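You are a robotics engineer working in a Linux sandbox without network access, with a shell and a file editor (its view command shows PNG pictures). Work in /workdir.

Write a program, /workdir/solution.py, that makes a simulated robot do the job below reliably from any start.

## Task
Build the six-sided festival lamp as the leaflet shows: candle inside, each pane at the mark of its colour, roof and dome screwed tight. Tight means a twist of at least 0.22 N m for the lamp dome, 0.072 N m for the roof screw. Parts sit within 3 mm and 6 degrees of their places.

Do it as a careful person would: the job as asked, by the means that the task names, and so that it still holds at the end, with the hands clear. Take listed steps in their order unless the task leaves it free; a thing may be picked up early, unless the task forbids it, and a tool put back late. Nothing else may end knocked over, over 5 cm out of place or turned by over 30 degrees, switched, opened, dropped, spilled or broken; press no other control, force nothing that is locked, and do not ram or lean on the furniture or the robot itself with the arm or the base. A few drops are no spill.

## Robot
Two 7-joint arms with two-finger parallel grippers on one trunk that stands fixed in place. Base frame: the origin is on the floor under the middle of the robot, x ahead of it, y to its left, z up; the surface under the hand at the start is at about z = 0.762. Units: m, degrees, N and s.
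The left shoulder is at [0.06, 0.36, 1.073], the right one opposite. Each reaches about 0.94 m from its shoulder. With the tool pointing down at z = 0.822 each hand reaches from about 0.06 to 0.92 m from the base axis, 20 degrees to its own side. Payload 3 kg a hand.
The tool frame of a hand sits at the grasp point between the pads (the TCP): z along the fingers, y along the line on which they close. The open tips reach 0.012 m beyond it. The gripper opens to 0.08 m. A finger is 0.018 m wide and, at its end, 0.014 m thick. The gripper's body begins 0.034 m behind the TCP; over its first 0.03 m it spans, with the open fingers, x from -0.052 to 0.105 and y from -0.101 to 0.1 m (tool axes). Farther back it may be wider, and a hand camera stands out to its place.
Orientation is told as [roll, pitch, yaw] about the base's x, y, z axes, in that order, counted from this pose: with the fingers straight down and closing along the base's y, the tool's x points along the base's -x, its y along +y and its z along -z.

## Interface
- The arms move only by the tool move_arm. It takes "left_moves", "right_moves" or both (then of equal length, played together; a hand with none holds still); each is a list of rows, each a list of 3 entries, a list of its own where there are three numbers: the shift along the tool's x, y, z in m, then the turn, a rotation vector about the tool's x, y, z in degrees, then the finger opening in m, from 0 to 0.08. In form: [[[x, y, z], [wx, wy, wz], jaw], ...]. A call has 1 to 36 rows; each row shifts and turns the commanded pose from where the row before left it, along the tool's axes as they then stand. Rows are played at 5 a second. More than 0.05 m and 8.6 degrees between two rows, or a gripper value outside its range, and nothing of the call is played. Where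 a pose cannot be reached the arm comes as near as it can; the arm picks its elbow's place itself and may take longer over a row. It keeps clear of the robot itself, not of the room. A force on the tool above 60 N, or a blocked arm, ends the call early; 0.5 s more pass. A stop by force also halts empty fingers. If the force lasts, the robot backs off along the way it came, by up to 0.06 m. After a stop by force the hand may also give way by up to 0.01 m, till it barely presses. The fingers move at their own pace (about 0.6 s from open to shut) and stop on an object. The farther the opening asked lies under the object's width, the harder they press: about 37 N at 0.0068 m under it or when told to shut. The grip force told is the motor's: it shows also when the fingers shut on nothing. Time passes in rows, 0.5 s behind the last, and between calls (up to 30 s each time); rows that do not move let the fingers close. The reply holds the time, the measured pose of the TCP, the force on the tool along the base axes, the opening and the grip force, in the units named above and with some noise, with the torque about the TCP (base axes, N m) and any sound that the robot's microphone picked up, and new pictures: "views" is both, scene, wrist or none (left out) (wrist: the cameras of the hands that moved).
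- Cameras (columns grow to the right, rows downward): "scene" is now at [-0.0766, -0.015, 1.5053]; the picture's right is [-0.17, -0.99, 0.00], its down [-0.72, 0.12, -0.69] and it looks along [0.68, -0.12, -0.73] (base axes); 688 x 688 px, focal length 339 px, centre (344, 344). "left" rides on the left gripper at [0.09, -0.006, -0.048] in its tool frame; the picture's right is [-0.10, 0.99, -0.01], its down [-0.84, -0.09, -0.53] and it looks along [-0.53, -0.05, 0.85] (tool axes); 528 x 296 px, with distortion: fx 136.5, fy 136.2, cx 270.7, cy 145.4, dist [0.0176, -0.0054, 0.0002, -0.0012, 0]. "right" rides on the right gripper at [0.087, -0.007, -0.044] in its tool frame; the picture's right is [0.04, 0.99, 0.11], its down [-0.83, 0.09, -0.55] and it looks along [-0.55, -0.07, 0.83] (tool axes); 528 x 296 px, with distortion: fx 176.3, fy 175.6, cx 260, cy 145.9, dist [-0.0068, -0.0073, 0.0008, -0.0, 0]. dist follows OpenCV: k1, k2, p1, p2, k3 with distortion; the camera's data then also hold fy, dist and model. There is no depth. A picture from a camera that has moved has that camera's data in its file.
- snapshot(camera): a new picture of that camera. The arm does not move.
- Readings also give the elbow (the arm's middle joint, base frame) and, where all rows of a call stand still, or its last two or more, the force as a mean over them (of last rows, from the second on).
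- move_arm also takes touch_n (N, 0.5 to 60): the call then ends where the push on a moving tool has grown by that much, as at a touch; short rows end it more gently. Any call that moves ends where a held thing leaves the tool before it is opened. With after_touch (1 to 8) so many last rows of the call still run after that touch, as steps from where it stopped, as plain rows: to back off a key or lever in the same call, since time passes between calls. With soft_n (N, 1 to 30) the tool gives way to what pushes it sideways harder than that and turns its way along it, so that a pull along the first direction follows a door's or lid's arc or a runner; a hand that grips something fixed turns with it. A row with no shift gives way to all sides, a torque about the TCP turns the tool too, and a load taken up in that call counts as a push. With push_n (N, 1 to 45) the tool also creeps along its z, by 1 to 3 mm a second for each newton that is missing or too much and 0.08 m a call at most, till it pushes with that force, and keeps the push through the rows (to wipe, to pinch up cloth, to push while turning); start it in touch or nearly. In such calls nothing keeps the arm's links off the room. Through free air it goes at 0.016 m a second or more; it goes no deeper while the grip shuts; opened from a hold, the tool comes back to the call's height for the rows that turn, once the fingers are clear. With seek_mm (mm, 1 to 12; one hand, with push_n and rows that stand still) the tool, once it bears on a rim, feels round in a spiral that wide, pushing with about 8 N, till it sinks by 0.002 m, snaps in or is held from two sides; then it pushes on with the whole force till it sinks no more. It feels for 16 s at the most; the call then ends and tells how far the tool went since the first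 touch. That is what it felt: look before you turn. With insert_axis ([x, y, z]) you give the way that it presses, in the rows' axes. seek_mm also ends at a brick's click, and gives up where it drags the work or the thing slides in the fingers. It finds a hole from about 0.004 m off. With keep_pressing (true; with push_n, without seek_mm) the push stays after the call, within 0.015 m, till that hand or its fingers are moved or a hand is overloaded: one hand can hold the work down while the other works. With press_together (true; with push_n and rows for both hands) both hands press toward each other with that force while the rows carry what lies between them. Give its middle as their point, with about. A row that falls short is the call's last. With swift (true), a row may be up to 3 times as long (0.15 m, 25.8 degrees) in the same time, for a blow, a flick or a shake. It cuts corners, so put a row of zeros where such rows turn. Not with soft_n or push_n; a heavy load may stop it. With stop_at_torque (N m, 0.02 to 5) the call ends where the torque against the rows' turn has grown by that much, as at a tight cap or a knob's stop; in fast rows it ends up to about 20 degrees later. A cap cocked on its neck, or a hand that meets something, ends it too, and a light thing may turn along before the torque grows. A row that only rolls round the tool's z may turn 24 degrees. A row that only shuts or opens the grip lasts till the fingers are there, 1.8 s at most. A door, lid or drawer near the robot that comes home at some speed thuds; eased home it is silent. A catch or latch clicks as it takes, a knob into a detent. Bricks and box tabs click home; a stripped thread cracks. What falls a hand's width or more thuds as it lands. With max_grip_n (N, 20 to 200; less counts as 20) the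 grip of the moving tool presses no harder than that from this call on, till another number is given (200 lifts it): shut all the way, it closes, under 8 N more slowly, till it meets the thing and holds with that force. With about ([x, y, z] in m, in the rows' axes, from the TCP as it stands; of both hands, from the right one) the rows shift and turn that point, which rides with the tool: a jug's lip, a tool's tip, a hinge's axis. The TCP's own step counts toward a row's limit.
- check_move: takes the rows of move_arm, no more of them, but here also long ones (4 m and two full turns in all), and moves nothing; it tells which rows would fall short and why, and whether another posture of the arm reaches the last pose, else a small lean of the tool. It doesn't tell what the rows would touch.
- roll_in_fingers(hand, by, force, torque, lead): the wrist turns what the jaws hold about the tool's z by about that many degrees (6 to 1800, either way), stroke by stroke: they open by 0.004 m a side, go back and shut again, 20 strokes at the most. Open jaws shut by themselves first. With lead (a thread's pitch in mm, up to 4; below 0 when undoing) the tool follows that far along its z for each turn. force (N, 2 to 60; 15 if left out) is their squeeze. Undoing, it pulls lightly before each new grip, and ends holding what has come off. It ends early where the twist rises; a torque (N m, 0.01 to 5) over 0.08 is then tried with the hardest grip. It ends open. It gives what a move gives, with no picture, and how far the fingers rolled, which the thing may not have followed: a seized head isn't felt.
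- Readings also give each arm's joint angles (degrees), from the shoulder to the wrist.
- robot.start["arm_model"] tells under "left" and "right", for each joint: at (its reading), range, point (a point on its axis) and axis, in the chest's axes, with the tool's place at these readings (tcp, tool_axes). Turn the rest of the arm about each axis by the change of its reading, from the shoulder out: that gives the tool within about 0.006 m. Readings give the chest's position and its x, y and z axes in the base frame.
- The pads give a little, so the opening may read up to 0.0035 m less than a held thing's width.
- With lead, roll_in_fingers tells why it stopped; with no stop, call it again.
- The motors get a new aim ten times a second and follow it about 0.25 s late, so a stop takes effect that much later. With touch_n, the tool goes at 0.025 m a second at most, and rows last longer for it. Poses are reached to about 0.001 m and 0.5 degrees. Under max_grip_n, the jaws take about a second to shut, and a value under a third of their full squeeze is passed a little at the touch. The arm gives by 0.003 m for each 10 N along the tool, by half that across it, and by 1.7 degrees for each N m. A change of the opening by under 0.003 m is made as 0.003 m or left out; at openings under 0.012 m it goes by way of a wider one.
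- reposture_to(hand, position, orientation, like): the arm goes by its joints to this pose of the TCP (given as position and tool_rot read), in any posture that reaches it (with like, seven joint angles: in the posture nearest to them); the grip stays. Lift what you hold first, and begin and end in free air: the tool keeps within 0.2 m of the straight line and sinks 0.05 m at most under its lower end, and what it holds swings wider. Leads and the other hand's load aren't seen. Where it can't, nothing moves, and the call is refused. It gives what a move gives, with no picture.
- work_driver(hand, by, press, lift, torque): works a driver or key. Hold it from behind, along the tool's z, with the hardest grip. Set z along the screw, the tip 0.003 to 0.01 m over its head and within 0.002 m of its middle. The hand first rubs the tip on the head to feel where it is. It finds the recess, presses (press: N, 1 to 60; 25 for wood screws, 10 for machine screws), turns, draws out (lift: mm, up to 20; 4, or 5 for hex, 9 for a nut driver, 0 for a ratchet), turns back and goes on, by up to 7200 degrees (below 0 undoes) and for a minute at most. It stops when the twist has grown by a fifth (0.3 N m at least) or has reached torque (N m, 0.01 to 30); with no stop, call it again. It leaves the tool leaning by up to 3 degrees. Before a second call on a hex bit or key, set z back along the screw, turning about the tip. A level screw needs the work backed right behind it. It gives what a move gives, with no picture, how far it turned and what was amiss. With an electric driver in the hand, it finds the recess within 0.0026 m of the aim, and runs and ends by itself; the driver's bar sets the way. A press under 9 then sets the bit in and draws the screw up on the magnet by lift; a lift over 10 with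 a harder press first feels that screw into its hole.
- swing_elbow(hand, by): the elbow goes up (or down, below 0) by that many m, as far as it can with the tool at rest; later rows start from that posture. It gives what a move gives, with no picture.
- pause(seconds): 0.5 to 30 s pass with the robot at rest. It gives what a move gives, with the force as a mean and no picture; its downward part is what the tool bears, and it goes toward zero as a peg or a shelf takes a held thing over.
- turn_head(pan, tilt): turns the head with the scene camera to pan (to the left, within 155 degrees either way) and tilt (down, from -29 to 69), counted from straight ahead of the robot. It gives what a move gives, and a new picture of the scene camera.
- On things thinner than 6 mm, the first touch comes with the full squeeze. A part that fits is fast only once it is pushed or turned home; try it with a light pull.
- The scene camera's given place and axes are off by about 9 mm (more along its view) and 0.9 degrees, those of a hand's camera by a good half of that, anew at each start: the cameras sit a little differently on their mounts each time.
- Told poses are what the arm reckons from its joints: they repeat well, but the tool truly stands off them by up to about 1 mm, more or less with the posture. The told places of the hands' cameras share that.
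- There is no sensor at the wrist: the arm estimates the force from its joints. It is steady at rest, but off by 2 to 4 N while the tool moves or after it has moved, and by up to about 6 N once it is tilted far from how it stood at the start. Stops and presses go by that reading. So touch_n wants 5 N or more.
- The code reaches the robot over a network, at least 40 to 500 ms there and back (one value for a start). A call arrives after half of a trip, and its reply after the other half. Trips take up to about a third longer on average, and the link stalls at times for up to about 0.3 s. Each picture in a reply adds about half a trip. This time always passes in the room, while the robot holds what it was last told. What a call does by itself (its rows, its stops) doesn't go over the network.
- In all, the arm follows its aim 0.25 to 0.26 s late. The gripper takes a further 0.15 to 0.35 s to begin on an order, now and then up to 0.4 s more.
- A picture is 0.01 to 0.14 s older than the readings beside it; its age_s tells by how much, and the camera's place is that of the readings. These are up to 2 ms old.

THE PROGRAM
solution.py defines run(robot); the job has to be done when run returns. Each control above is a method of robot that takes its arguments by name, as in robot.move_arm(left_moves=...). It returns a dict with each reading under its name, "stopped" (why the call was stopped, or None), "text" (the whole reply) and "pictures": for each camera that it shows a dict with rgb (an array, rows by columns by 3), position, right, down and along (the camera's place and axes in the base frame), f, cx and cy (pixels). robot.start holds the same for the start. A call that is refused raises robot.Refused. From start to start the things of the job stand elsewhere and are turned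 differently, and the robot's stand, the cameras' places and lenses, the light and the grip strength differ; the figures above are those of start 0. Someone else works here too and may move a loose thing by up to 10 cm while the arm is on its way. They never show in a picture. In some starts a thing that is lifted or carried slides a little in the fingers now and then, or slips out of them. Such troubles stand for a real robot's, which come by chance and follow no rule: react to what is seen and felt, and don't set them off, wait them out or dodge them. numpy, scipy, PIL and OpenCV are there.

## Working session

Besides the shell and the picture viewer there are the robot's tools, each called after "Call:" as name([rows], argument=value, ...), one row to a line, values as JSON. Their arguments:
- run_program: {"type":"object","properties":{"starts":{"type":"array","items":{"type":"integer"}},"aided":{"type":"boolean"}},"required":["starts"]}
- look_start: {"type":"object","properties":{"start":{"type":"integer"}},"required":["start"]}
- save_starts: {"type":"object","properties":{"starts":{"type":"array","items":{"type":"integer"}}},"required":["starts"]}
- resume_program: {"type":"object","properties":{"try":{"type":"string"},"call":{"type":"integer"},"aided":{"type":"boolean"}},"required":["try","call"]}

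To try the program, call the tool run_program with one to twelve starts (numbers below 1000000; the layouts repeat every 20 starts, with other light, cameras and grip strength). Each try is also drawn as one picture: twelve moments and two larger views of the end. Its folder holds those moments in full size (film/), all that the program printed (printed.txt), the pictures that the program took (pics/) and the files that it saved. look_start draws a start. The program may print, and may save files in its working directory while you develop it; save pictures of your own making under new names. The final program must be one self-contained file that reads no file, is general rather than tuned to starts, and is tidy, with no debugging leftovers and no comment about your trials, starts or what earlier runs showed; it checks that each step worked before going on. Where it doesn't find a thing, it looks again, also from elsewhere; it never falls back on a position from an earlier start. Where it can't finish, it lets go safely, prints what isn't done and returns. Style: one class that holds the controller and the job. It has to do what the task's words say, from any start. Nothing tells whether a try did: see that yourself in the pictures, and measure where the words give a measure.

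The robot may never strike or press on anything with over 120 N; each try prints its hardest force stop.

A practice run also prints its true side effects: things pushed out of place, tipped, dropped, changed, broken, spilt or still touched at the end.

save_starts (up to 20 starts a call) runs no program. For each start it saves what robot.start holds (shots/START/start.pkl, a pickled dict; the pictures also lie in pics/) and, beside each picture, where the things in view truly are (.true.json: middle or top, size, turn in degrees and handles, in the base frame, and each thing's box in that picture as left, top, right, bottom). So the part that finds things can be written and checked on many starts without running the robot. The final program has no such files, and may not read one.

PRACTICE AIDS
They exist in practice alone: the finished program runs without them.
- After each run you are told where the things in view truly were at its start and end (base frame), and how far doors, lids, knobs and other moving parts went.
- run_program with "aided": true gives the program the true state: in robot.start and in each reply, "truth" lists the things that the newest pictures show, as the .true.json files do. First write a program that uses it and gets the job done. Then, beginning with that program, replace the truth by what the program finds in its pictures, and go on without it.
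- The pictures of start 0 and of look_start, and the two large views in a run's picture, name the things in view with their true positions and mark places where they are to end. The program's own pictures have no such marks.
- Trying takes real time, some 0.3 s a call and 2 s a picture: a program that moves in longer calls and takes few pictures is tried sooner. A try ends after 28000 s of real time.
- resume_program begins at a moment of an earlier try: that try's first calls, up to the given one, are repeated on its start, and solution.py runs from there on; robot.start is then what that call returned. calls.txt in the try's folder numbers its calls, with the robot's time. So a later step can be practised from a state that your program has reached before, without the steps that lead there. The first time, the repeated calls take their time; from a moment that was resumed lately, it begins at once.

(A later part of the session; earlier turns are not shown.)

```bash
cd /workdir && cat src/60_look.py
```

```text
    # ------------------------------------------------------------ looking about

    def picture(self, hand):
        self.rest(hand, views="wrist")
        return next(view for view in self.views if view.name == hand)

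    def picture_from(self, hand, place):
        """A picture from a tool pose, or from as near to it as reach and room allow."""
        while self.room(hand, self.within_reach(hand, place)[None])[0] < 2:
            place = pose(z=10) @ place
        self.travel(hand, self.within_reach(hand, place))
        return self.picture(hand)

    def picture_beside(self, hand, place):
        """A picture from a little round to the freer side of a tool pose."""
        sides = np.array([place @ pose(0, 20 * way, -15, 40 * way) for way in (1, -1)])
        return self.picture_from(hand, sides[self.merits(hand, sides, enough=2).argmax()])

    def look_around(self, hand, point, distance, yaws=(0, 80, 160)):
        """Pictures of a point from several sides."""
        places = [pose(yaw=-SIDE[hand] * yaw) @ DOWN for yaw in yaws]
        aim = carry(self.cameras[hand].mount, (0, 0, distance))
        return [self.picture_from(hand, pose(*point - carry(place, aim)) @ place) for place in places]

    def look_at_lamp(self, hand):
        """Pictures of the lamp from several sides, from which the frame is measured anew."""
        self.make_way(hand)
        self.locate(hand, self.frame)
        views = self.look_around(hand, carry(self.frame.pose, (0, 0, 60)), 250, (130, 60, -10))
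        self.track(self.frame, views)
        return views

    def scan(self, part, views, spot, reach, fallen=False):
        """Searches pictures for a part that stands, or lies, within reach of a spot. Returns a score and pose."""
        steps = np.arange(-reach, reach + 1, part.grid * (1.6 if fallen else 1))
        origin = pose(*spot[:2, 3], self.board[2, 3], heading(self.board))
        if part.seat is not None:
            poses = spread_out(origin, steps, steps, [0], self.frame.turns, [part.seat])
        elif fallen:
            rests = [toppled(part.shape, *angles) for angles in part.falls]
            poses = spread_out(origin, steps, steps, 2 * np.array(part.levels), range(0, 360, 12), rests)
        else:
            poses = spread_out(origin, steps, steps, part.levels, part.turns)
        beyond = abs(carry(inv(self.board), poses[:, :3, 3])[:, :2] - BOARD_MIDDLE) > BOARD_HALF
        poses[beyond.any(1), 2, 3] -= BOARD_THICKNESS
        return self.search(part, views, poses, FALLEN_SLACK if fallen else part.slack)

    def locate(self, hand, part):
        """If a part's place isn't known, looks around where it was last, then from other places over the board.

        What is doubtful gets a closer look.
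        """
        def guesses(spot, distance, reach):
            views = self.look_around(hand, np.r_[spot[:2, 3], self.board[2, 3] + 20], distance)
            return [self.scan(part, views, spot, reach, fallen) for fallen in sorted({False, bool(part.falls)})]

        if part.pose is not None:
            return
        self.make_way(hand)
        spots = [self.board @ pose(x, y) for x in (-130, 40) for y in range(-360, 361, 180)]
        for spot in [part.spot] + sorted(spots, key=lambda spot: apart(spot, part.spot))[:4]:
            found = guesses(spot, part.distance, 80 + part.distance / 4)
            for score, place in sorted(found, key=itemgetter(0), reverse=True):
                if abs(score - part.least) < 0.13:
                    found = guesses(place @ pose(z=part.shape.top / 2), 0.65 * part.distance, 10 * part.grid)
                if self.accept(part, *found):
                    return
        raise RuntimeError(f"the {part.name} is nowhere to be seen")

    def track(self, part, views):
        """Measures a part anew, where it stood or else nearby. What is built goes along with its part."""
        fallen = lean(part.pose) > 12
        slack = BUILT_SLACK if part.seat is not None else FALLEN_SLACK if fallen else part.slack
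        found = self.accept(part, self.rate(part, views, part.pose, slack), self.scan(part, views, part.pose, 110, fallen))
        if not found or self.rate(part, views[-1:], part.pose, BUILT_SLACK)[0] < 0.7 * part.least:
            part.spot, part.pose = part.pose, None
            raise RuntimeError(f"the {part.name} isn't where it was seen")
        if part.seat is not None:
            lamp = part.pose @ inv(part.seat)
            for other in self.built():
                other.pose = lamp @ other.seat

    def gauge(self, part, views):
        """Measures how a part sits in the fingers: as it was taken, or slid down and turned between the pads."""
        pivot = 0, 0, np.clip(carry(part.pose, part.shape.corners)[:, 2].min(), 0, 10)
        slides = spread_out(pose(), [0], [0], part.grid * np.arange(-2, 9) / 2,
                            rests=[turn((0, tilt, 0), pivot) for tilt in range(-24, 25, 2)])
        # A thin part is seen end-on, so its distance from the camera is best left as it was taken.
        slack = 0.1 if self.jaw(part.hand) < 10 else 1.5, 0.4, 1.5, 0.4, 1, 1.5
        self.accept(part, self.rate(part, views, part.pose, slack), self.search(part, views, slides @ part.pose, slack, 3))

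    def built(self):
        return [part for part in self.parts if part.seat is not None]

    def find_frame(self):
        """Finds the frame roughly with the head camera; between looks, the hands get out of the way."""
        poses = spread_out(pose(), np.arange(350, 800, 6), np.arange(-350, 300, 6), np.arange(670, 900, 30),
                           self.frame.turns)
        for pan in (0, -15, 15, None):
            views = [view for view in self.views if view.name == "scene"]
            if views and self.accept(self.frame, self.search(self.frame, views, poses, (30, 30, 30, 0.1, 0.1, 8), 16)):
                self.board = self.frame.pose
                return
            if pan is not None:
                for hand in SIDE:
                    self.move(hand, pose(450, 430 * SIDE[hand], max(1150, self.tool(hand)[2, 3])) @ DOWN)
                self.call("turn_head", pan=pan, tilt=47)
        raise RuntimeError("the frame is nowhere to be seen")

    def calibrate(self, hand, close, far):
        """Finds how a hand's camera sits and its colour cast from the fingers, then refines both it and the frame."""
        camera = self.cameras[hand]
        shifts = spread_out(pose(), *[np.arange(-20, 21, 2.0)] * 3)
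        scores = sum(self.edge_score(finger, [view], shifts @ finger.pose, 0.7)
                     + 0.3 * self.tone_score(finger, [view], shifts @ finger.pose)
                     for view in close + far for finger in self.fingers(view.jaw))
        self.remount(camera, np.r_[-shifts[scores.argmax(), :3, 3], 0, 0, 0])
        poses = spread_out(self.frame.pose, *[np.arange(-44, 45, 4)] * 3, range(-8, 9, 4))
        self.frame.pose = poses[self.edge_score(self.frame, close, poses, 3).argmax()].astype(float)
        for views in (close, close, close + far):
            score = self.fit(self.frame, views, (20, 20, 20, 0.05, 0.05, 5), camera=camera)
        if score < self.frame.least:
            raise RuntimeError(f"the {hand} camera doesn't see the frame well")
        self.board = self.frame.pose
        backs = [carry(view.tool @ finger.pose, box([9], [11.5], (-2, 1, 4)))
                 for view in close for finger in self.fingers(view.jaw)]
        grey = np.median(np.vstack([self.sample(view.image, self.project(view, points)[0])
                                    for view, points in zip(np.repeat(close, 2), backs)]), axis=0)
        camera.white = grey / grey.mean()

    def read_marks(self, views):
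        """The colour of the mark at each side of the frame."""
        tones = [pane.tone for pane in self.panes]
        votes = np.zeros((6, 6))
        for view, (number, side) in product(views, enumerate(SIDES)):
            points = carry(self.frame.pose @ side, box((68, 71), range(-12, 13, 6), [BASE_TOP]))
            _, rows, columns, _ = self.pixels_of(view, points[self.in_sight(view, points + (0, 0, 1))])
            votes[number] += [self.tone_map(view, tone)[rows, columns].sum() for tone in tones]
        sides, choices = linear_sum_assignment(-votes)
        if (votes[sides, choices] < np.maximum(votes.max(1) / 2, 3)).any():
            raise RuntimeError("the marks' colours are unclear")
        return [tones[choice] for choice in choices]

    def survey(self):
        """Finds the frame, its marks and the loose parts, and sets up the hands' cameras."""
        self.find_frame()
        loose = {"right": [self.driver, self.block, self.candle, self.roof, self.dome, self.holder], "left": self.panes}
        of_frame = []
        for hand in SIDE:
            self.make_way(hand)
            self.openings[hand] = 80
            far = self.look_around(hand, carry(self.board, (-20, 220 * SIDE[hand], 50)), 340)
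            self.openings[hand] = 40
            close = self.look_around(hand, carry(self.board, (0, 0, 60)), 250, (160, 90, 20, -50))
            self.calibrate(hand, close, far)
            of_frame += close
            for part in loose[hand]:
                part.spot, part.pose = self.board @ pose(-20, 250 * SIDE[hand]), None
            for part in loose[hand]:
                self.accept(part, self.scan(part, far, part.spot, 190))
                self.locate(hand, part)
        for stand in self.stands:
            self.accept(stand, self.scan(stand, far, self.board @ pose(-20, 250), 160))
        self.marks = self.read_marks(of_frame)
        for screw in self.screws:
            screw.spot = self.holder.pose
```

```bash
cd /workdir && cat src/70_handle.py
```

```text
    # ------------------------------------------------------------ taking and putting

    def approach(self, hand, target, options, height, without=(), bias=0.0):
        """Hovers over the best of some tool poses, given in a target's axes, and measures target and load there.

        Returns the number of that pose, once the target is seen where it was taken to be.
        """
        for _ in range(4):
            before = target.pose
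            best = self.choose(hand, before @ options, [target, *without], bias)
            place = before @ options[best]
            hover = pose(z=height) @ place if self.held(hand) else place @ pose(z=-height)
            views = [self.picture_beside(hand, hover)]
            self.travel(hand, hover)
            views.append(self.picture(hand))
            for part in self.held(hand):
                self.gauge(part, views)
            self.track(target, views)
            if abs(carry(target.pose - before, target.shape.corners)).max() < 8:
                return best
        raise RuntimeError(f"the {target.name} doesn't stay where it was seen")

    def take(self, hand, part, options, height, width, bias):
        """Shuts the fingers on a part, in the best of some tool poses in its axes. Near the board it creeps."""
        best = self.approach(hand, part, np.array(options), height, self.under(part), bias)
        grasp, opening = part.pose @ options[best], self.openings[hand]
        self.settle(hand, grasp @ pose(z=6 - height))
        low = grasp[2, 3] < self.board[2, 3] + STAND_TOP + 16
        if self.move(hand, *[grasp @ pose(z=-0.7 * gap) for gap in range(12 * low, -1, -1)], stride=3, touch_n=5):
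            self.lift(hand, 0.7)
        short = -(inv(grasp) @ self.tool(hand))[2, 3]
        if short < 8:
            self.grip(hand, 0, max_grip_n=part.force)
        if abs(self.jaw(hand) - width) > 2.5:
            self.misses.append(grasp)
            self.grip(hand, opening)
            self.move(hand, grasp @ pose(z=-height), stride=10)
            raise RuntimeError(f"the fingers missed the {part.name}")
        part.spot, part.pose, part.hand = part.pose, pose(z=short) @ inv(options[best]), hand

    def take_by_top(self, hand, part):
        self.openings[hand] = part.opening
        grasps = list(product(part.grasps, part.shifts))
        self.take(hand, part, [pose(z=part.height, yaw=yaw) @ pose(shift) @ DOWN for yaw, shift in grasps],
                  part.shape.top + 24 - part.height, part.width, [-abs(shift) / 20 for _, shift in grasps])

    def take_fallen(self, hand, part):
        """Takes a lying part across its width. Its foot is taken to be the end nearer to where it stood."""
        width = np.ptp(part.shape.corners[:, 0]) - 0.7
        self.openings[hand] = width + 11
        self.take(hand, part, part.holds, 45, width,
                  [-apart(part.pose @ hold @ pose(50), part.spot) / 400 for hold in part.holds])

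    def hand_over(self, part):
        """The left hand offers a part that it holds across, and the right hand takes it by its top."""
        if part.pose[0, 2] > 0:
            part.pose = part.pose @ pose(z=part.shape.top, pitch=180)
        self.travel("left", pose(430, 60, self.board[2, 3] + 250, roll=45) @ inv(part.pose))
        self.gauge(part, [self.picture("left")])
        spot, held = part.spot, part.pose
        part.pose, part.hand = self.where(part), None
        try:
            self.take_by_top("right", part)
        finally:
            part.spot = spot
            if not part.hand:
                part.pose, part.hand = held, "left"
        self.grip("left", 80)
        self.move("left", self.tool("left") @ pose(z=-80), stride=20)
        self.park("left")

    def pick(self, hand, part):
        """Takes a part and lifts it, unless a hand has it already. A long one that lies ends in the right hand."""
        self.locate(hand, part)
        long = part.shape.top > 60
        if not part.hand:
            hand = "left" if self.lies(part) and long else hand
            self.make_way(hand)
            (self.take_fallen if self.lies(part) else self.take_by_top)(hand, part)
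            part.source = self.tool(hand)
            self.lift(hand, 75, stride=12)
        if self.lies(part) and long:
            self.hand_over(part)

    @staticmethod
    def lies(part):
        """Whether a part lies on its side, on the board or in the fingers."""
        return abs(part.pose[2, 2]) < 0.72

    def under(self, part):
        """The holder, if a part stands in it."""
        if part.pose is None or self.holder.pose is None:
            return []
        return [self.holder] * bool((abs(inv(self.holder.pose) @ part.pose)[:2, 3] < HOLDER.corners.max(0)[:2]).all())

    def aim(self, part, target, seats, height):
        """Brings a held part over one of its possible seats, given in a target's axes. Returns that seat."""
        self.locate(part.hand, target)
        seats = np.array(seats)
        return seats[self.approach(part.hand, target, seats @ inv(part.pose), height, self.built())]

    def bring(self, part, place):
        self.settle(part.hand, place @ inv(part.pose), part.pose[:3, 3])

    def lower(self, part, goal, gap, step, tolerance=2.5):
        """Lowers a held part into its place; where it lands on a rim, it tries a step or two to each side."""
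        rings = [lathe((step * ring, 0), sides=max(1, 6 * ring)) for ring in range(3)]
        for x, y, _ in np.vstack(rings):
            self.bring(part, pose(x, y, gap) @ goal)
            self.lift(part.hand, -gap - 4, stride=1.5, touch_n=6)
            above = (self.where(part) - goal)[2, 3]
            if above < tolerance:
                return
            gap = above + 2.5
            self.lift(part.hand, 2.5)
        raise RuntimeError(f"the {part.name} doesn't go into its place")

    def let_go(self, part, seat=None):
        """Opens the fingers and draws them up and off a part. With a seat, the part now belongs to the lamp."""
        hand = part.hand
        part.pose, part.hand, part.seat = self.where(part), None, seat
        self.grip(hand, part.opening)
        self.lift(hand, part.shape.top + 30 - part.height, stride=15)

    def seated(self, part, views):
        """Whether pictures show a part in its seat."""
        part.pose = self.frame.pose @ part.seat
        score, place = self.rate(part, views, part.pose, (1, 1, 1, 0.5, 0.5, 1))
        return score > 0.33 and abs(carry(place - part.pose, part.shape.core)).max() < 3

    def confirm(self, hand, part):
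        """Makes sure that a part that was let go stands in its seat, if need be with a second look."""
        if not (self.seated(part, [self.picture_beside(hand, self.tool(hand))])
                or self.seated(part, self.look_at_lamp(hand))):
            part.spot, part.pose, part.seat = part.pose, None, None
            raise RuntimeError(f"the {part.name} isn't in its seat")

    def put_back(self, part):
        """Sets a held part down where it was taken."""
        self.travel(part.hand, pose(z=120) @ part.source)
        self.move(part.hand, part.source, stride=2, touch_n=6)
        self.let_go(part)
```

```bash
cd /workdir && cat src/80_job.py
```

```text
    # ------------------------------------------------------------ the job

    def fit_candle(self):
        self.pick("right", self.candle)
        seat = self.aim(self.candle, self.frame, [pose(z=BASE_TOP, yaw=yaw) for yaw in range(0, 360, 30)], 122)
        goal = self.frame.pose @ seat
        self.bring(self.candle, pose(z=115) @ goal)
        self.lower(self.candle, goal, 14, 1.3)
        self.let_go(self.candle, seat)
        self.confirm("right", self.candle)

    def plan_pane(self):
        """The next side, the pane of its colour for it and the hand, so that no arm has to stretch.

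        The sides go in the leaflet's order, but a fallen pane waits while there is no room to take it.
        """
        def free(pane):
            return not self.lies(pane) or self.room("left", pane.pose @ pane.holds, [pane, *self.stands]).max() > 0.8

        def strain(pane, side, hand):
            ends = pose(z=130) @ self.where(pane), self.board @ SIDES[side] @ pose(SLOT_RADIUS, z=235)
            return (max(EASY_STRETCH, *(self.stretch(hand, pose(*end[:3, 3]) @ DOWN) for end in ends))
                    - EASY_STRETCH + 2 - SIDE[hand]) ** 3

        panes = [pane for pane in self.panes if pane.seat is None]
        for pane in panes:
            self.locate("left", pane)
        panes = [pane for pane in panes if pane.hand] or list(filter(free, panes)) or panes
        tone = next(pane.tone for side in self.empty for pane in panes if pane.tone == self.marks[side])
        sides = [side for side in self.empty if self.marks[side] == tone]
        pane = min(permutations(pane for pane in panes if pane.tone == tone),
                   key=lambda order: sum(min(strain(*pair, hand) for hand in SIDE) for pair in zip(order, sides)))[0]
        return sides[0], pane, min(SIDE, key=lambda hand: strain(pane, sides[0], hand))

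    def fit_pane(self):
        side, pane, hand = self.plan_pane()
        self.pick(hand, pane)
        hand = pane.hand
        seats = [SIDES[side] @ pose(SLOT_RADIUS, 0, BASE_TOP, yaw) for yaw in (90, 270)]
        seat = self.aim(pane, self.frame, seats, 120)
        try:
            self.thread(pane, seat)
        except RuntimeError:
            self.lift(hand, self.frame.pose[2, 3] + 230 - self.tool(hand)[2, 3], stride=8)
            raise
        self.let_go(pane, seat)
        self.confirm(hand, pane)
        self.empty.remove(side)

    def thread(self, pane, seat):
        """Slides a pane down its grooves: tilted, a corner first against a post without insert, then upright."""
        hand, mouth = pane.hand, self.frame.pose @ seat @ pose(z=POST_TOP - BASE_TOP)
        way = min((way for way in (1, -1) if abs(carry(seat, (25 * way, 0, 0))[1]) < 50),
                  key=lambda way: self.stretch(hand, mouth @ pose(30 * way) @ inv(pane.pose)))
        corner = np.array([25.5 * way, 0, 0])

        def leaning(offset, depth, tilt):
            return mouth @ pose(offset * way, 0, -depth) @ turn((0, tilt * way, 0), corner) @ inv(pane.pose)

        def reached(depth):
            x, _, z = carry(inv(mouth) @ self.where(pane), corner) - corner
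            if -z < depth:
                raise RuntimeError(f"the {pane.name} catches {-z:.0f} mm down its grooves")
            return x * way

        self.settle(hand, leaning(-2.5, -5, 7), carry(pane.pose, corner))
        self.move(hand, leaning(-2.5, 3, 7), stride=3, touch_n=6)
        reached(2)
        self.move(hand, leaning(1.5, 3, 7), stride=1, touch_n=6)
        self.lift(hand, -5.5, stride=1, touch_n=8)
        offset = reached(6)
        self.move(hand, *[leaning(offset, 8.5, tilt) for tilt in (5, 3, 1, 0)], touch_n=8)
        self.move(hand, leaning(offset + 0.5, 20, 0), stride=2, touch_n=8)
        offset = reached(18) - 0.3
        self.move(hand, leaning(offset, 98, 0), stride=5, touch_n=10)
        reached(95)
        self.move(hand, leaning(offset, 111, 0), stride=2, touch_n=8)
        reached(POST_TOP - BASE_TOP - 2.5)

    def inspect(self):
        """Looks at all that is in the frame, before the roof hides it."""
        views = self.look_at_lamp("right")
        for part in self.built():
            if not self.seated(part, views):
                raise RuntimeError(f"the {part.name} isn't in its seat")

    def fit_roof(self):
        self.pick("right", self.roof)
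        seat = self.aim(self.roof, self.frame, [pose(z=ROOF_SEAT, yaw=yaw) for yaw in (0, 180)], 30)
        self.lower(self.roof, self.frame.pose @ seat, 11, 1.0)
        self.let_go(self.roof, seat)
        self.confirm("right", self.roof)

    def stand_screw(self, screw, number, yaws):
        """Lowers a held screw into one of the roof's holes. Returns its pose in the roof's axes."""
        hole = inv(self.roof.seat) @ SCREW_POSTS[number] @ pose(z=POST_TOP - 1)
        seat = self.aim(screw, self.roof, [hole @ pose(yaw=yaw) for yaw in yaws], 22)
        self.lower(screw, self.roof.pose @ seat, 9, 0.8)
        return seat

    def start_screw(self, number):
        """Stands a screw in its hole and gives it a first turn with the fingers.

        One that lay on its side is first stood in the right hole, from beside the lamp, and taken anew.
        """
        hand, screw = "right", self.screws[number]
        self.pick(hand, screw)
        if self.lies(screw):
            self.stand_screw(screw, 1, (140, 150, 165, 180))
            self.let_go(screw)
            self.pick(hand, screw)
        seat = self.stand_screw(screw, number, range(0, 360, 30))
        goal = self.roof.pose @ seat
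        screw.pose, screw.hand = self.where(screw), None
        self.grip(hand, screw.opening)
        self.settle(hand, pose(*carry(goal, (0, 0, 21)), heading(self.tool(hand))) @ DOWN)
        self.call("roll_in_fingers", hand=hand, by=360, force=15, lead=0.8)
        self.grip(hand, 0, max_grip_n=screw.force)
        fast = self.jaw(hand) > 5 and self.lift(hand, 3, stride=0.5, touch_n=4)
        if not fast:
            screw.pose, screw.hand = inv(pose(z=20) @ DOWN), hand
            self.lift(hand, 20, stride=5)
            raise RuntimeError("the screw's thread didn't take")
        screw.pose, screw.hand = inv(self.tool(hand)) @ goal, hand
        self.let_go(screw, self.roof.seat @ seat)

    def drive_screw(self, number):
        hand, screw = "right", self.screws[number]
        self.pick(hand, self.driver)
        head = inv(self.roof.seat) @ screw.seat @ pose(z=13)
        seat = self.aim(self.driver, self.roof, [head @ pose(yaw=yaw) for yaw in range(0, 360, 30)], 16)
        self.bring(self.driver, self.roof.pose @ seat @ pose(z=5))
        stopped = self.call("work_driver", hand=hand, by=7200, press=12, lift=4)
        tip = (inv(self.frame.pose) @ self.where(self.driver))[2, 3]
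        self.lift(hand, 25, stride=4)
        if "twist" not in (stopped or "") or tip > 128.5:
            raise RuntimeError("the screw isn't tight yet")
        screw.seat = SCREW_POSTS[number] @ pose(z=117)

    def return_driver(self):
        if not self.driver.hand:
            self.pick("right", self.driver)
        seat = self.aim(self.driver, self.block, [pose(z=6, yaw=heading(inv(self.block.pose) @ self.driver.spot))], 80)
        goal = self.block.pose @ seat
        self.lower(self.driver, goal, 70, 2.0, 4)
        self.let_go(self.driver)

    def fit_dome(self):
        self.pick("right", self.dome)
        seat = self.aim(self.dome, self.roof, [pose(z=14, yaw=yaw) for yaw in range(0, 360, 30)], 38)
        self.lower(self.dome, self.roof.pose @ seat, 26, 1.2)

    def tighten_dome(self):
        """Rolls the dome down its thread, then twists it on while pressing, so that the lamp stays put."""
        hand, dome = "right", self.dome
        if not dome.hand:
            self.travel(hand, pose(*carry(dome.pose, (0, 0, dome.height + 40)), 45) @ DOWN)
            self.lift(hand, -40, stride=3, touch_n=6)
        dome.pose, dome.hand = self.roof.pose @ pose(z=10), None
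        for _ in range(4):
            if self.call("roll_in_fingers", hand=hand, by=1080, force=20, lead=1.25, torque=0.3):
                break
        self.openings[hand] = dome.opening
        self.rest(hand, 3)
        free = self.reply[hand + "_ft_torque"][2]
        self.grip(hand, 0, max_grip_n=200)
        self.rest(hand, 8, push_n=25)
        for _ in range(30):
            self.call("move_arm", right_moves=[[[0, 0, 0], [0, 0, 1], 0]] + 5 * [[[0, 0, 0], [0, 0, 0], 0]], push_n=25)
            twist = self.reply[hand + "_ft_torque"][2] - free
            if twist > 0.45:
                break
        self.grip(hand, dome.opening)
        self.lift(hand, 50, stride=15)
        if twist <= 0.45:
            raise RuntimeError("the dome isn't tight yet")

    def check_dome(self):
        """Looks whether the dome has come all the way down on the roof."""
        views = self.look_around("right", self.dome.pose[:3, 3], 200)
        self.track(self.roof, views)
        score, place = max((self.rate(self.dome, views, self.roof.pose @ pose(z=11, yaw=yaw), (1, 1, 2, 1, 1, 8))
                            for yaw in (0, 10, 20)), key=itemgetter(0))
        self.checked = score, (inv(self.roof.pose) @ place)[2, 3], lean(place)
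        if score < 0.3 or (inv(self.roof.pose) @ place)[2, 3] > 12.5 or lean(place) > 4:
            raise RuntimeError("the dome doesn't sit on the roof")

    def withdraw(self, hand):
        """Puts back what a hand still holds, and takes it clear."""
        for part in self.held(hand):
            self.put_back(part)
        self.park(hand)

    def steps(self):
        return [("finding the parts", self.survey), ("the candle", self.fit_candle),
                *[(f"pane {number + 1}", self.fit_pane) for number in range(6)],
                ("checking the frame", self.inspect), ("the roof", self.fit_roof),
                *[(f"starting screw {number + 1}", self.start_screw, number) for number in (0, 1)],
                *[(f"tightening screw {number + 1}", self.drive_screw, number) for number in (0, 1)],
                ("putting the screwdriver back", self.return_driver),
                ("the dome", self.fit_dome), ("tightening the dome", self.tighten_dome),
                ("checking the dome", self.check_dome)]

    def attempt(self, name, step, *arguments):
        for _ in range(6):
            try:
                step(*arguments)
                return True
            except (RuntimeError, self.robot.Refused) as trouble:
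                print(f"Trouble with {name}: {trouble}")
        return False

    def build(self):
        steps = self.steps()
        while steps and self.attempt(*steps[0]):
            steps.pop(0)
        for hand in ("right", "left"):
            self.attempt(f"clearing the {hand} hand", self.withdraw, hand)
        print("Not done: " + ", ".join(step[0] for step in steps) if steps else "The lamp is built.")


def run(robot):
    LampBuilder(robot).build()
```

```bash
cd /workdir && cat dev/hook.py mk.sh dev/lg.sh dev/ed.py dev/lab.py
```

```text
# ======== DEV HOOK (not part of the final program)
import pickle as _pk, sys as _sys, time as _time, traceback as _tb
RESUME = None
STOP_AFTER = None
DROPS = ()
def _six(T): return np.r_[T[:3,3],Rotation.from_matrix(T[:3,:3]).as_euler('xyz',degrees=True)].round(1).tolist()
class _Spy:
    def __init__(s, robot): s.r=robot; s.start=robot.start; s.Refused=robot.Refused; s.n=0; s.log=open('log.txt','w'); s.rec=[]; s.keep('start',{},robot.start); s.truth=robot.start.get('truth')
    def say(s,*a): print(*a,file=s.log,flush=True)
    def keep(s,name,kw,rep):
        r=dict(rep); r['pictures']={c:{k:v for k,v in p.items() if k!='rgb'} for c,p in (rep.get('pictures') or {}).items()}; s.rec.append((name,kw,r))
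    def __getattr__(s,name):
        f=getattr(s.r,name)
        def g(**kw):
            s.n+=1; st=[x.name for x in _tb.extract_stack()[:-1] if x.name not in('call','w','run','build','attempt','<module>','<listcomp>','step','_run_code','_run_module_as_main','move','rest')][-4:]
            try: rep=f(**kw)
            except s.Refused as e: s.say(s.n,name,'REFUSED',e); s.rec.append((name,kw,None)); raise
            s.keep(name,kw,rep); s.truth=rep.get('truth') or s.truth
            if name=='check_move':
                if 'short' in rep['text']: s.say(s.n,'check',rep['text'][:150])
                return rep
            h=kw.get('hand') or ('left' if 'left_moves' in kw else 'right')
            x=' | '.join(x for x in rep['text'].split('\n') if not x.startswith(('t:','left_','right_','chest','head','pictures','truth','left joints','right joints','stops so'))).replace("the force on the tool changed by as much as was asked; the commanded pose now lies on the row's line, as far along as the tool got",'TOUCH')
            s.say(s.n,f"t{rep['t']:.0f}",h[0],'>'.join(st),(np.array(rep[h+'_position'])*1000).round(1).tolist(),rep[h+'_tool_rot'],'F',rep[h+'_contact_force'],'Mz',rep[h+'_ft_torque'][2],f"w{rep[h+'_grip_width']*1000:.1f}",'PIC' if rep.get('pictures') else '',x[:330])
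            return rep
        return g
def run(robot):
    spy=_Spy(robot); b=LampBuilder(spy); t0=_time.time(); sc=[]
    def true(p):
        key={'screw':'roof screw','roof':'lamp roof','screwdriver':'electric cross screwdriver'}.get(p.name,p.name.replace(' pane',' mosaic pane'))
        T=[t for t in spy.truth or [] if t['name'].endswith(key) and 'foot_top_z' in t]
        if not T or p.pose is None: return ''
        W=b.where(p); z=p.shape.corners[:,2].max()/2 if p.name!='screwdriver' else 153; c=carry(W,(0,0,z)); t=min(T,key=lambda t:norm(np.array(t['centre'])*1000-c))
        return f"err {(c-np.array(t['centre'])*1000).round(1).tolist()} yaw {(heading(W)-t['yaw']+45)%90-45:.1f} lean {lean(W):.1f}/{t['tilt']}"
    def wrap(name):
        f=getattr(b,name)
        def w(p,*a,**k):
            r=f(p,*a,**k); spy.say('    search',p.name,'HELD' if p.hand else '',r,[round(float(x[0]),2) for x in a],_six(p.pose) if p.pose is not None else None,true(p)); return r
        setattr(b,name,w)
    wrap('accept')
    steps=b.steps(); att=b.attempt; first=0
    if RESUME:
        S=_pk.load(open(RESUME,'rb')); first=S.pop('_k'); spy.n=S.pop('_n')
        for p,q in zip(b.parts,S.pop('_parts')): p.__dict__.update(q)
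        b.__dict__.update(S)
    names=[s[0] for s in steps]; b.steps=lambda: steps[first:STOP_AFTER]
    def attempt(name,*a):
        if name in names:
            k=spy.k=names.index(name); S={x:getattr(b,x) for x in b.__dict__ if x in('cameras','openings','board','marks','empty')}
            _pk.dump({**S,'_k':k,'_n':spy.n,'_parts':[{x:getattr(p,x) for x in('pose','hand','spot','seat','source')} for p in b.parts]},open(f'state{k}.pkl','wb'))
            spy.say(f'=== {k} {name} (call {spy.n})')
        r=att(name,*a)
        for x in('votes','checked'):
            if hasattr(b,x): spy.say('   ',x,np.array(getattr(b,x)).tolist()); delattr(b,x)
        if name==names[0]: spy.say('   ',b.marks,[(h,b.cameras[h].error.round(1).tolist(),b.cameras[h].white.round(2).tolist()) for h in SIDE])
        return r
    b.attempt=attempt
    lift0=b.lift; dropped=set()
    def lift(h,height,**kw):
        k=spy.k
        if height==75 and k in DROPS and k not in dropped and not b.lies(b.held(h)[0]):
            dropped.add(k); rng=np.random.default_rng(); p=b.held(h)[0]; lift0(h,30,**kw)
            if p.name=='screw': b.move(h,pose(rng.uniform(8,40),rng.uniform(-20,20),25)@b.tool(h)@pose(yaw=rng.uniform(-30,60))@pose(pitch=rng.choice([-25,25])))
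            else: b.move(h,b.tool(h)@pose(0,0,-5,roll=rng.choice([-1,1])*(rng.uniform(1.5,3) if p.name!='candle' else 32)))
            b.openings[h]=p.opening; b.rest(h,2); lift0(h,25,**kw); b.openings[h]=0; b.rest(h,6)
        return lift0(h,height,**kw)
    b.lift=lift
    import builtins
    globals()['print']=lambda *a,**k: builtins.print(*a,**k) if k else (builtins.print(f'[{spy.n}]',*a),spy.say('!!!',*a))
    try: b.build()
    except Exception: print(_tb.format_exc()[-900:])
    finally:
        _pk.dump(spy.rec,open('rec.pkl','wb')); print(f"sim {b.reply['t']:.0f}s real {_time.time()-t0:.0f}s")
#!/bin/bash
# mk.sh [final] | [resume-state-file|-] [stop-after|None] [drop steps e.g. 2,3,]
cd /workdir; cat src/*.py > main.py
if [ "$1" = final ]; then cp main.py solution.py; else cat main.py dev/hook.py > solution.py
[ -n "$1" ] && [ "$1" != - ] && echo "RESUME = '$1'" >> solution.py
[ -n "$2" ] && echo "STOP_AFTER = $2" >> solution.py; [ -n "$3" ] && echo "DROPS = ($3)" >> solution.py; fi
python -c "import solution" && echo built
#!/bin/bash
# lg.sh run from to : show the log between two call numbers
awk -v a=$2 -v b=$3 '/^[0-9]/{n=$1} n>=a&&n<=b' /workdir/runs/$1/log.txt | sed -E "s/, /,/g; s/(left|right) joints allow[^]]*\]( \| )?//; s/stops so far[^|]*(\| )?//; s/_run[a-z_]*>//g; s/>move / /; s/>rest / /" | cut -c1-${4:-210}
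import glob
def sub(a,b):
    hits=[f for f in glob.glob('/workdir/src/*.py')+['/workdir/dev/hook.py'] if a in open(f).read()]
    assert len(hits)==1 and open(hits[0]).read().count(a)==1,(hits,a[:80])
    s=open(hits[0]).read(); open(hits[0],'w').write(s.replace(a,b))
def method(name,text):
    "replace a whole method (text may be empty or hold several)"
    import re
    for f in glob.glob('/workdir/src/*.py'):
        s=open(f).read(); m=re.search(r'^(    @staticmethod\n)?    def '+name+r'\(.*?(?=^\n    def |^\n    @|^\n    # ---|^\n\ndef |\Z)',s,re.S|re.M)
        if m: open(f,'w').write(s[:m.start()]+text.lstrip('\n')+s[m.end()+(not text):]); return
    raise KeyError(name)
import sys,glob,pickle,time,numpy as np,cv2
from types import SimpleNamespace as NS
np.set_printoptions(precision=2,suppress=True,linewidth=220)
open('/workdir/main.py','w').write(''.join(open(f).read() for f in sorted(glob.glob('/workdir/src/*.py'))))
sys.path.insert(0,'/workdir'); import main as M
from main import *
def old(run):
    "load an old-style shots.pkl -> builder, views (with .tag,.truth)"
    S=pickle.load(open(f'/workdir/runs/{run}/shots.pkl','rb'))
    b=LampBuilder.__new__(LampBuilder); b.cameras={}; b.parts=[]; V=[]
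    for s in S:
        c=s['cam']; b.reply={}
        if c!='scene': b.reply={c+'_position':s['P'],c+'_tool_rot':Rotation.from_matrix(s['R']@np.diag([-1,1,-1])).as_euler('xyz',degrees=True),c+'_grip_width':s['jaw']}
        v=b.view(c,s); v.tag=s['tag']; v.truth=s['truth']; v.rgb=s['rgb']; V.append(v)
    return b,V
def things(V):
    T={}
    for v in V:
        for t in v.truth or []:
            if not any(u['name']==t['name'] and norm(np.subtract(u['centre'],t['centre']))<.006 for u in T.values()): T[len(T)]=t
    return list(T.values())
def tpose(t,dyaw=0): return pose(t['centre'][0]*1000,t['centre'][1]*1000,t['foot_top_z'][0]*1000,t['yaw']+dyaw)
def part(shape,p,hand=None,**k): return NS(shape=shape,pose=p,hand=hand,**k)
def six(T): return np.r_[T[:3,3],Rotation.from_matrix(T[:3,:3]).as_euler('xyz',degrees=True)]
def draw(b,v,parts,sc=3,box=None,gamma=.75,pad=12):
    L=[]
    for p in parts:
        X,T=b.outline(v,p)
        if len(X): L.append(b.match(v,X,T,1.5)[:3])
    if box is None:
        U=np.vstack([l[0] for l in L]) if L else np.array([[0,0],[100,100]]); box=np.r_[np.maximum(U.min(0)-pad,0),U.max(0)+pad].astype(int)
    im=v.rgb[box[1]:box[3],box[0]:box[2]]
    if sc>30: sc=sc/max(im.shape[:2])
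    im=cv2.resize((255*(im/255)**gamma).astype(np.uint8),None,fx=sc,fy=sc,interpolation=cv2.INTER_CUBIC)
    for u,n,o in L:
        for q,e in zip(u,o): cv2.circle(im,tuple((((q-box[:2]+.5)*sc-.5)*16).astype(int).tolist()),20,(0,255,0) if abs(e)<.9 else (255,0,255),-1,cv2.LINE_AA,4)
    return im
def sheet(ims,cols,out='/workdir/tmp/m.png'):
    h=max(i.shape[0] for i in ims); w=max(i.shape[1] for i in ims); R=-(-len(ims)//cols); W=np.zeros((R*h,cols*w,3),np.uint8)
    for k,i in enumerate(ims): W[k//cols*h:k//cols*h+i.shape[0],k%cols*w:k%cols*w+i.shape[1]]=i
    cv2.imwrite(out,W[...,::-1])
def geofit(make,g,sets,slack,cam=None,rounds=(3,2,1.5,1.5),prior=3):
    "sets: (builder, part, views). fits dict g of shape parameters"
    names=list(g); g0=np.array([g[n] for n in names],float); x=g0.copy()
    for reach in rounds:
        S=make(**dict(zip(names,x))); D=[]
        key=lambda s:np.c_[s.points,abs(s.tangents)]
        for j in range(len(x)):
            S2=make(**dict(zip(names,x+1e-3*(np.arange(len(x))==j)))); d=(S2.points[cKDTree(key(S2)).query(key(S))[1]]-S.points); d-=S.tangents*(d*S.tangents).sum(1)[:,None]; d/=1e-3; d[norm(d,axis=1)>5]=0; D.append(d)
        D=np.array(D); tree=cKDTree(S.points); H=np.eye(len(x))/prior**2; r=-(x-g0)/prior**2; sc=[]
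        for b,p,W in sets:
            p.shape=S; c=W[0].camera if cam else None
            sc.append(b.fit(p,W,slack,reach=reach,camera=c)); A=[];O=[];Wt=[]
            for v in W:
                X,_=b.outline(v,p)
                if not len(X): continue
                T=b.seen_at(p,v); i=tree.query(carry(inv(T),X))[1]; a,o,w=b.equations(v,p,p.pose[:3,3],reach)
                A.append(np.c_[a,np.einsum('pnk,nk->np',D[:,i],a[:,:3]@p.pose[:3,:3])]); O.append(o); Wt.append(w)
            A,O,Wt=map(np.concatenate,(A,O,Wt)); t=4*Wt*(O<100)/(1+(2*O/reach)**2)**1.5
            N=A.T*t@A; y=A.T*t@O; N[:12,:12]+=np.diag(np.r_[slack,M.CAMERA_SLACK if cam else np.full(6,1e-6)]**-2.)
            K=N[12:,:12]@inv(N[:12,:12]); H+=N[12:,12:]-K@N[:12,12:]; r+=y[12:]-K@y[:12]
        x=x+1.3*np.linalg.solve(H,r)
    print({n:round(float(v),2) for n,v in zip(names,x)},'score',np.round(sc,2)); return dict(zip(names,x))
def cal_old(run,k=None):
    cal=pickle.load(open('/workdir/tmp/cal.pkl','rb')); k=int(run.split('start')[1]); b,V=old(run)
    for h in SIDE:
        if h in b.cameras:
            c=b.cameras[h]; e=c.error=cal[k,h][1]; c.mount=pose(*e[:3])@turn(e[3:],c.told[:3,3])@c.told
    return b,V,cal[k,'right'][2]
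def load(run,k):
    "builder with the state before step k; b.at(n) gives the view of call n (and takes its readings)"
    d=f'/workdir/runs/{run}/'; R=pickle.load(open(d+'rec.pkl','rb')); S=pickle.load(open(d+f'state{k}.pkl','rb'))
    files={c:iter(sorted(glob.glob(d+f'pics/*_{c}.png'))) for c in('left','right','scene')}
    for _,_,r in R:
        for c,p in (r['pictures'].items() if r else ()): p['file']=next(files[c],None)
    def full(r): return {**r,'pictures':{c:{**p,'rgb':cv2.imread(p['file'])[...,::-1]} for c,p in r['pictures'].items()}}
    b=LampBuilder(NS(start=full(R[0][2])))
    for p,q in zip(b.parts,S.pop('_parts')): p.__dict__.update(q)
    b.__dict__.update(S); b.R=R
    def at(n):
        r=full(R[n][2]); b.note(r)
        for v in b.views: v.rgb=r['pictures'][v.name]['rgb']; v.truth=r.get('truth')
        return b.views[0]
    b.at=at; return b
def calls(run,pat):
    import re
    return [int(l.split()[0]) for l in open(f'/workdir/runs/{run}/log.txt') if l[0].isdigit() and re.search(pat,l)]
def steps(run):
    import re
    return {int(m[1]):int(m[2]) for l in open(f'/workdir/runs/{run}/log.txt') if (m:=re.match(r'=== (\d+) .*call (\d+)',l))}
```

```bash
cd /workdir && wc -l runs/031_start15/log.txt && grep -n "===\|Trouble\|DROP" runs/031_start15/log.txt | cut -c1-200; ls runs/031_start15
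```

```text
229 runs/031_start15/log.txt
1:=== 10 starting screw 1 (call 249)
29:!!! Trouble with starting screw 1: the screw slipped out of the fingers
75:=== 11 starting screw 2 (call 317)
110:!!! Trouble with starting screw 2: the right hand doesn't get there
112:!!! Trouble with starting screw 2: the right hand doesn't get there
114:!!! Trouble with starting screw 2: the right hand doesn't get there
116:!!! Trouble with starting screw 2: the right hand doesn't get there
205:!!! Trouble with starting screw 2: the screw isn't where it was seen
226:!!! Trouble with starting screw 2: the screw isn't where it was seen
calls.txt
film
film.png
log.txt
pics
printed.txt
rec.pkl
solution.py
state10.pkl
state11.pkl
```

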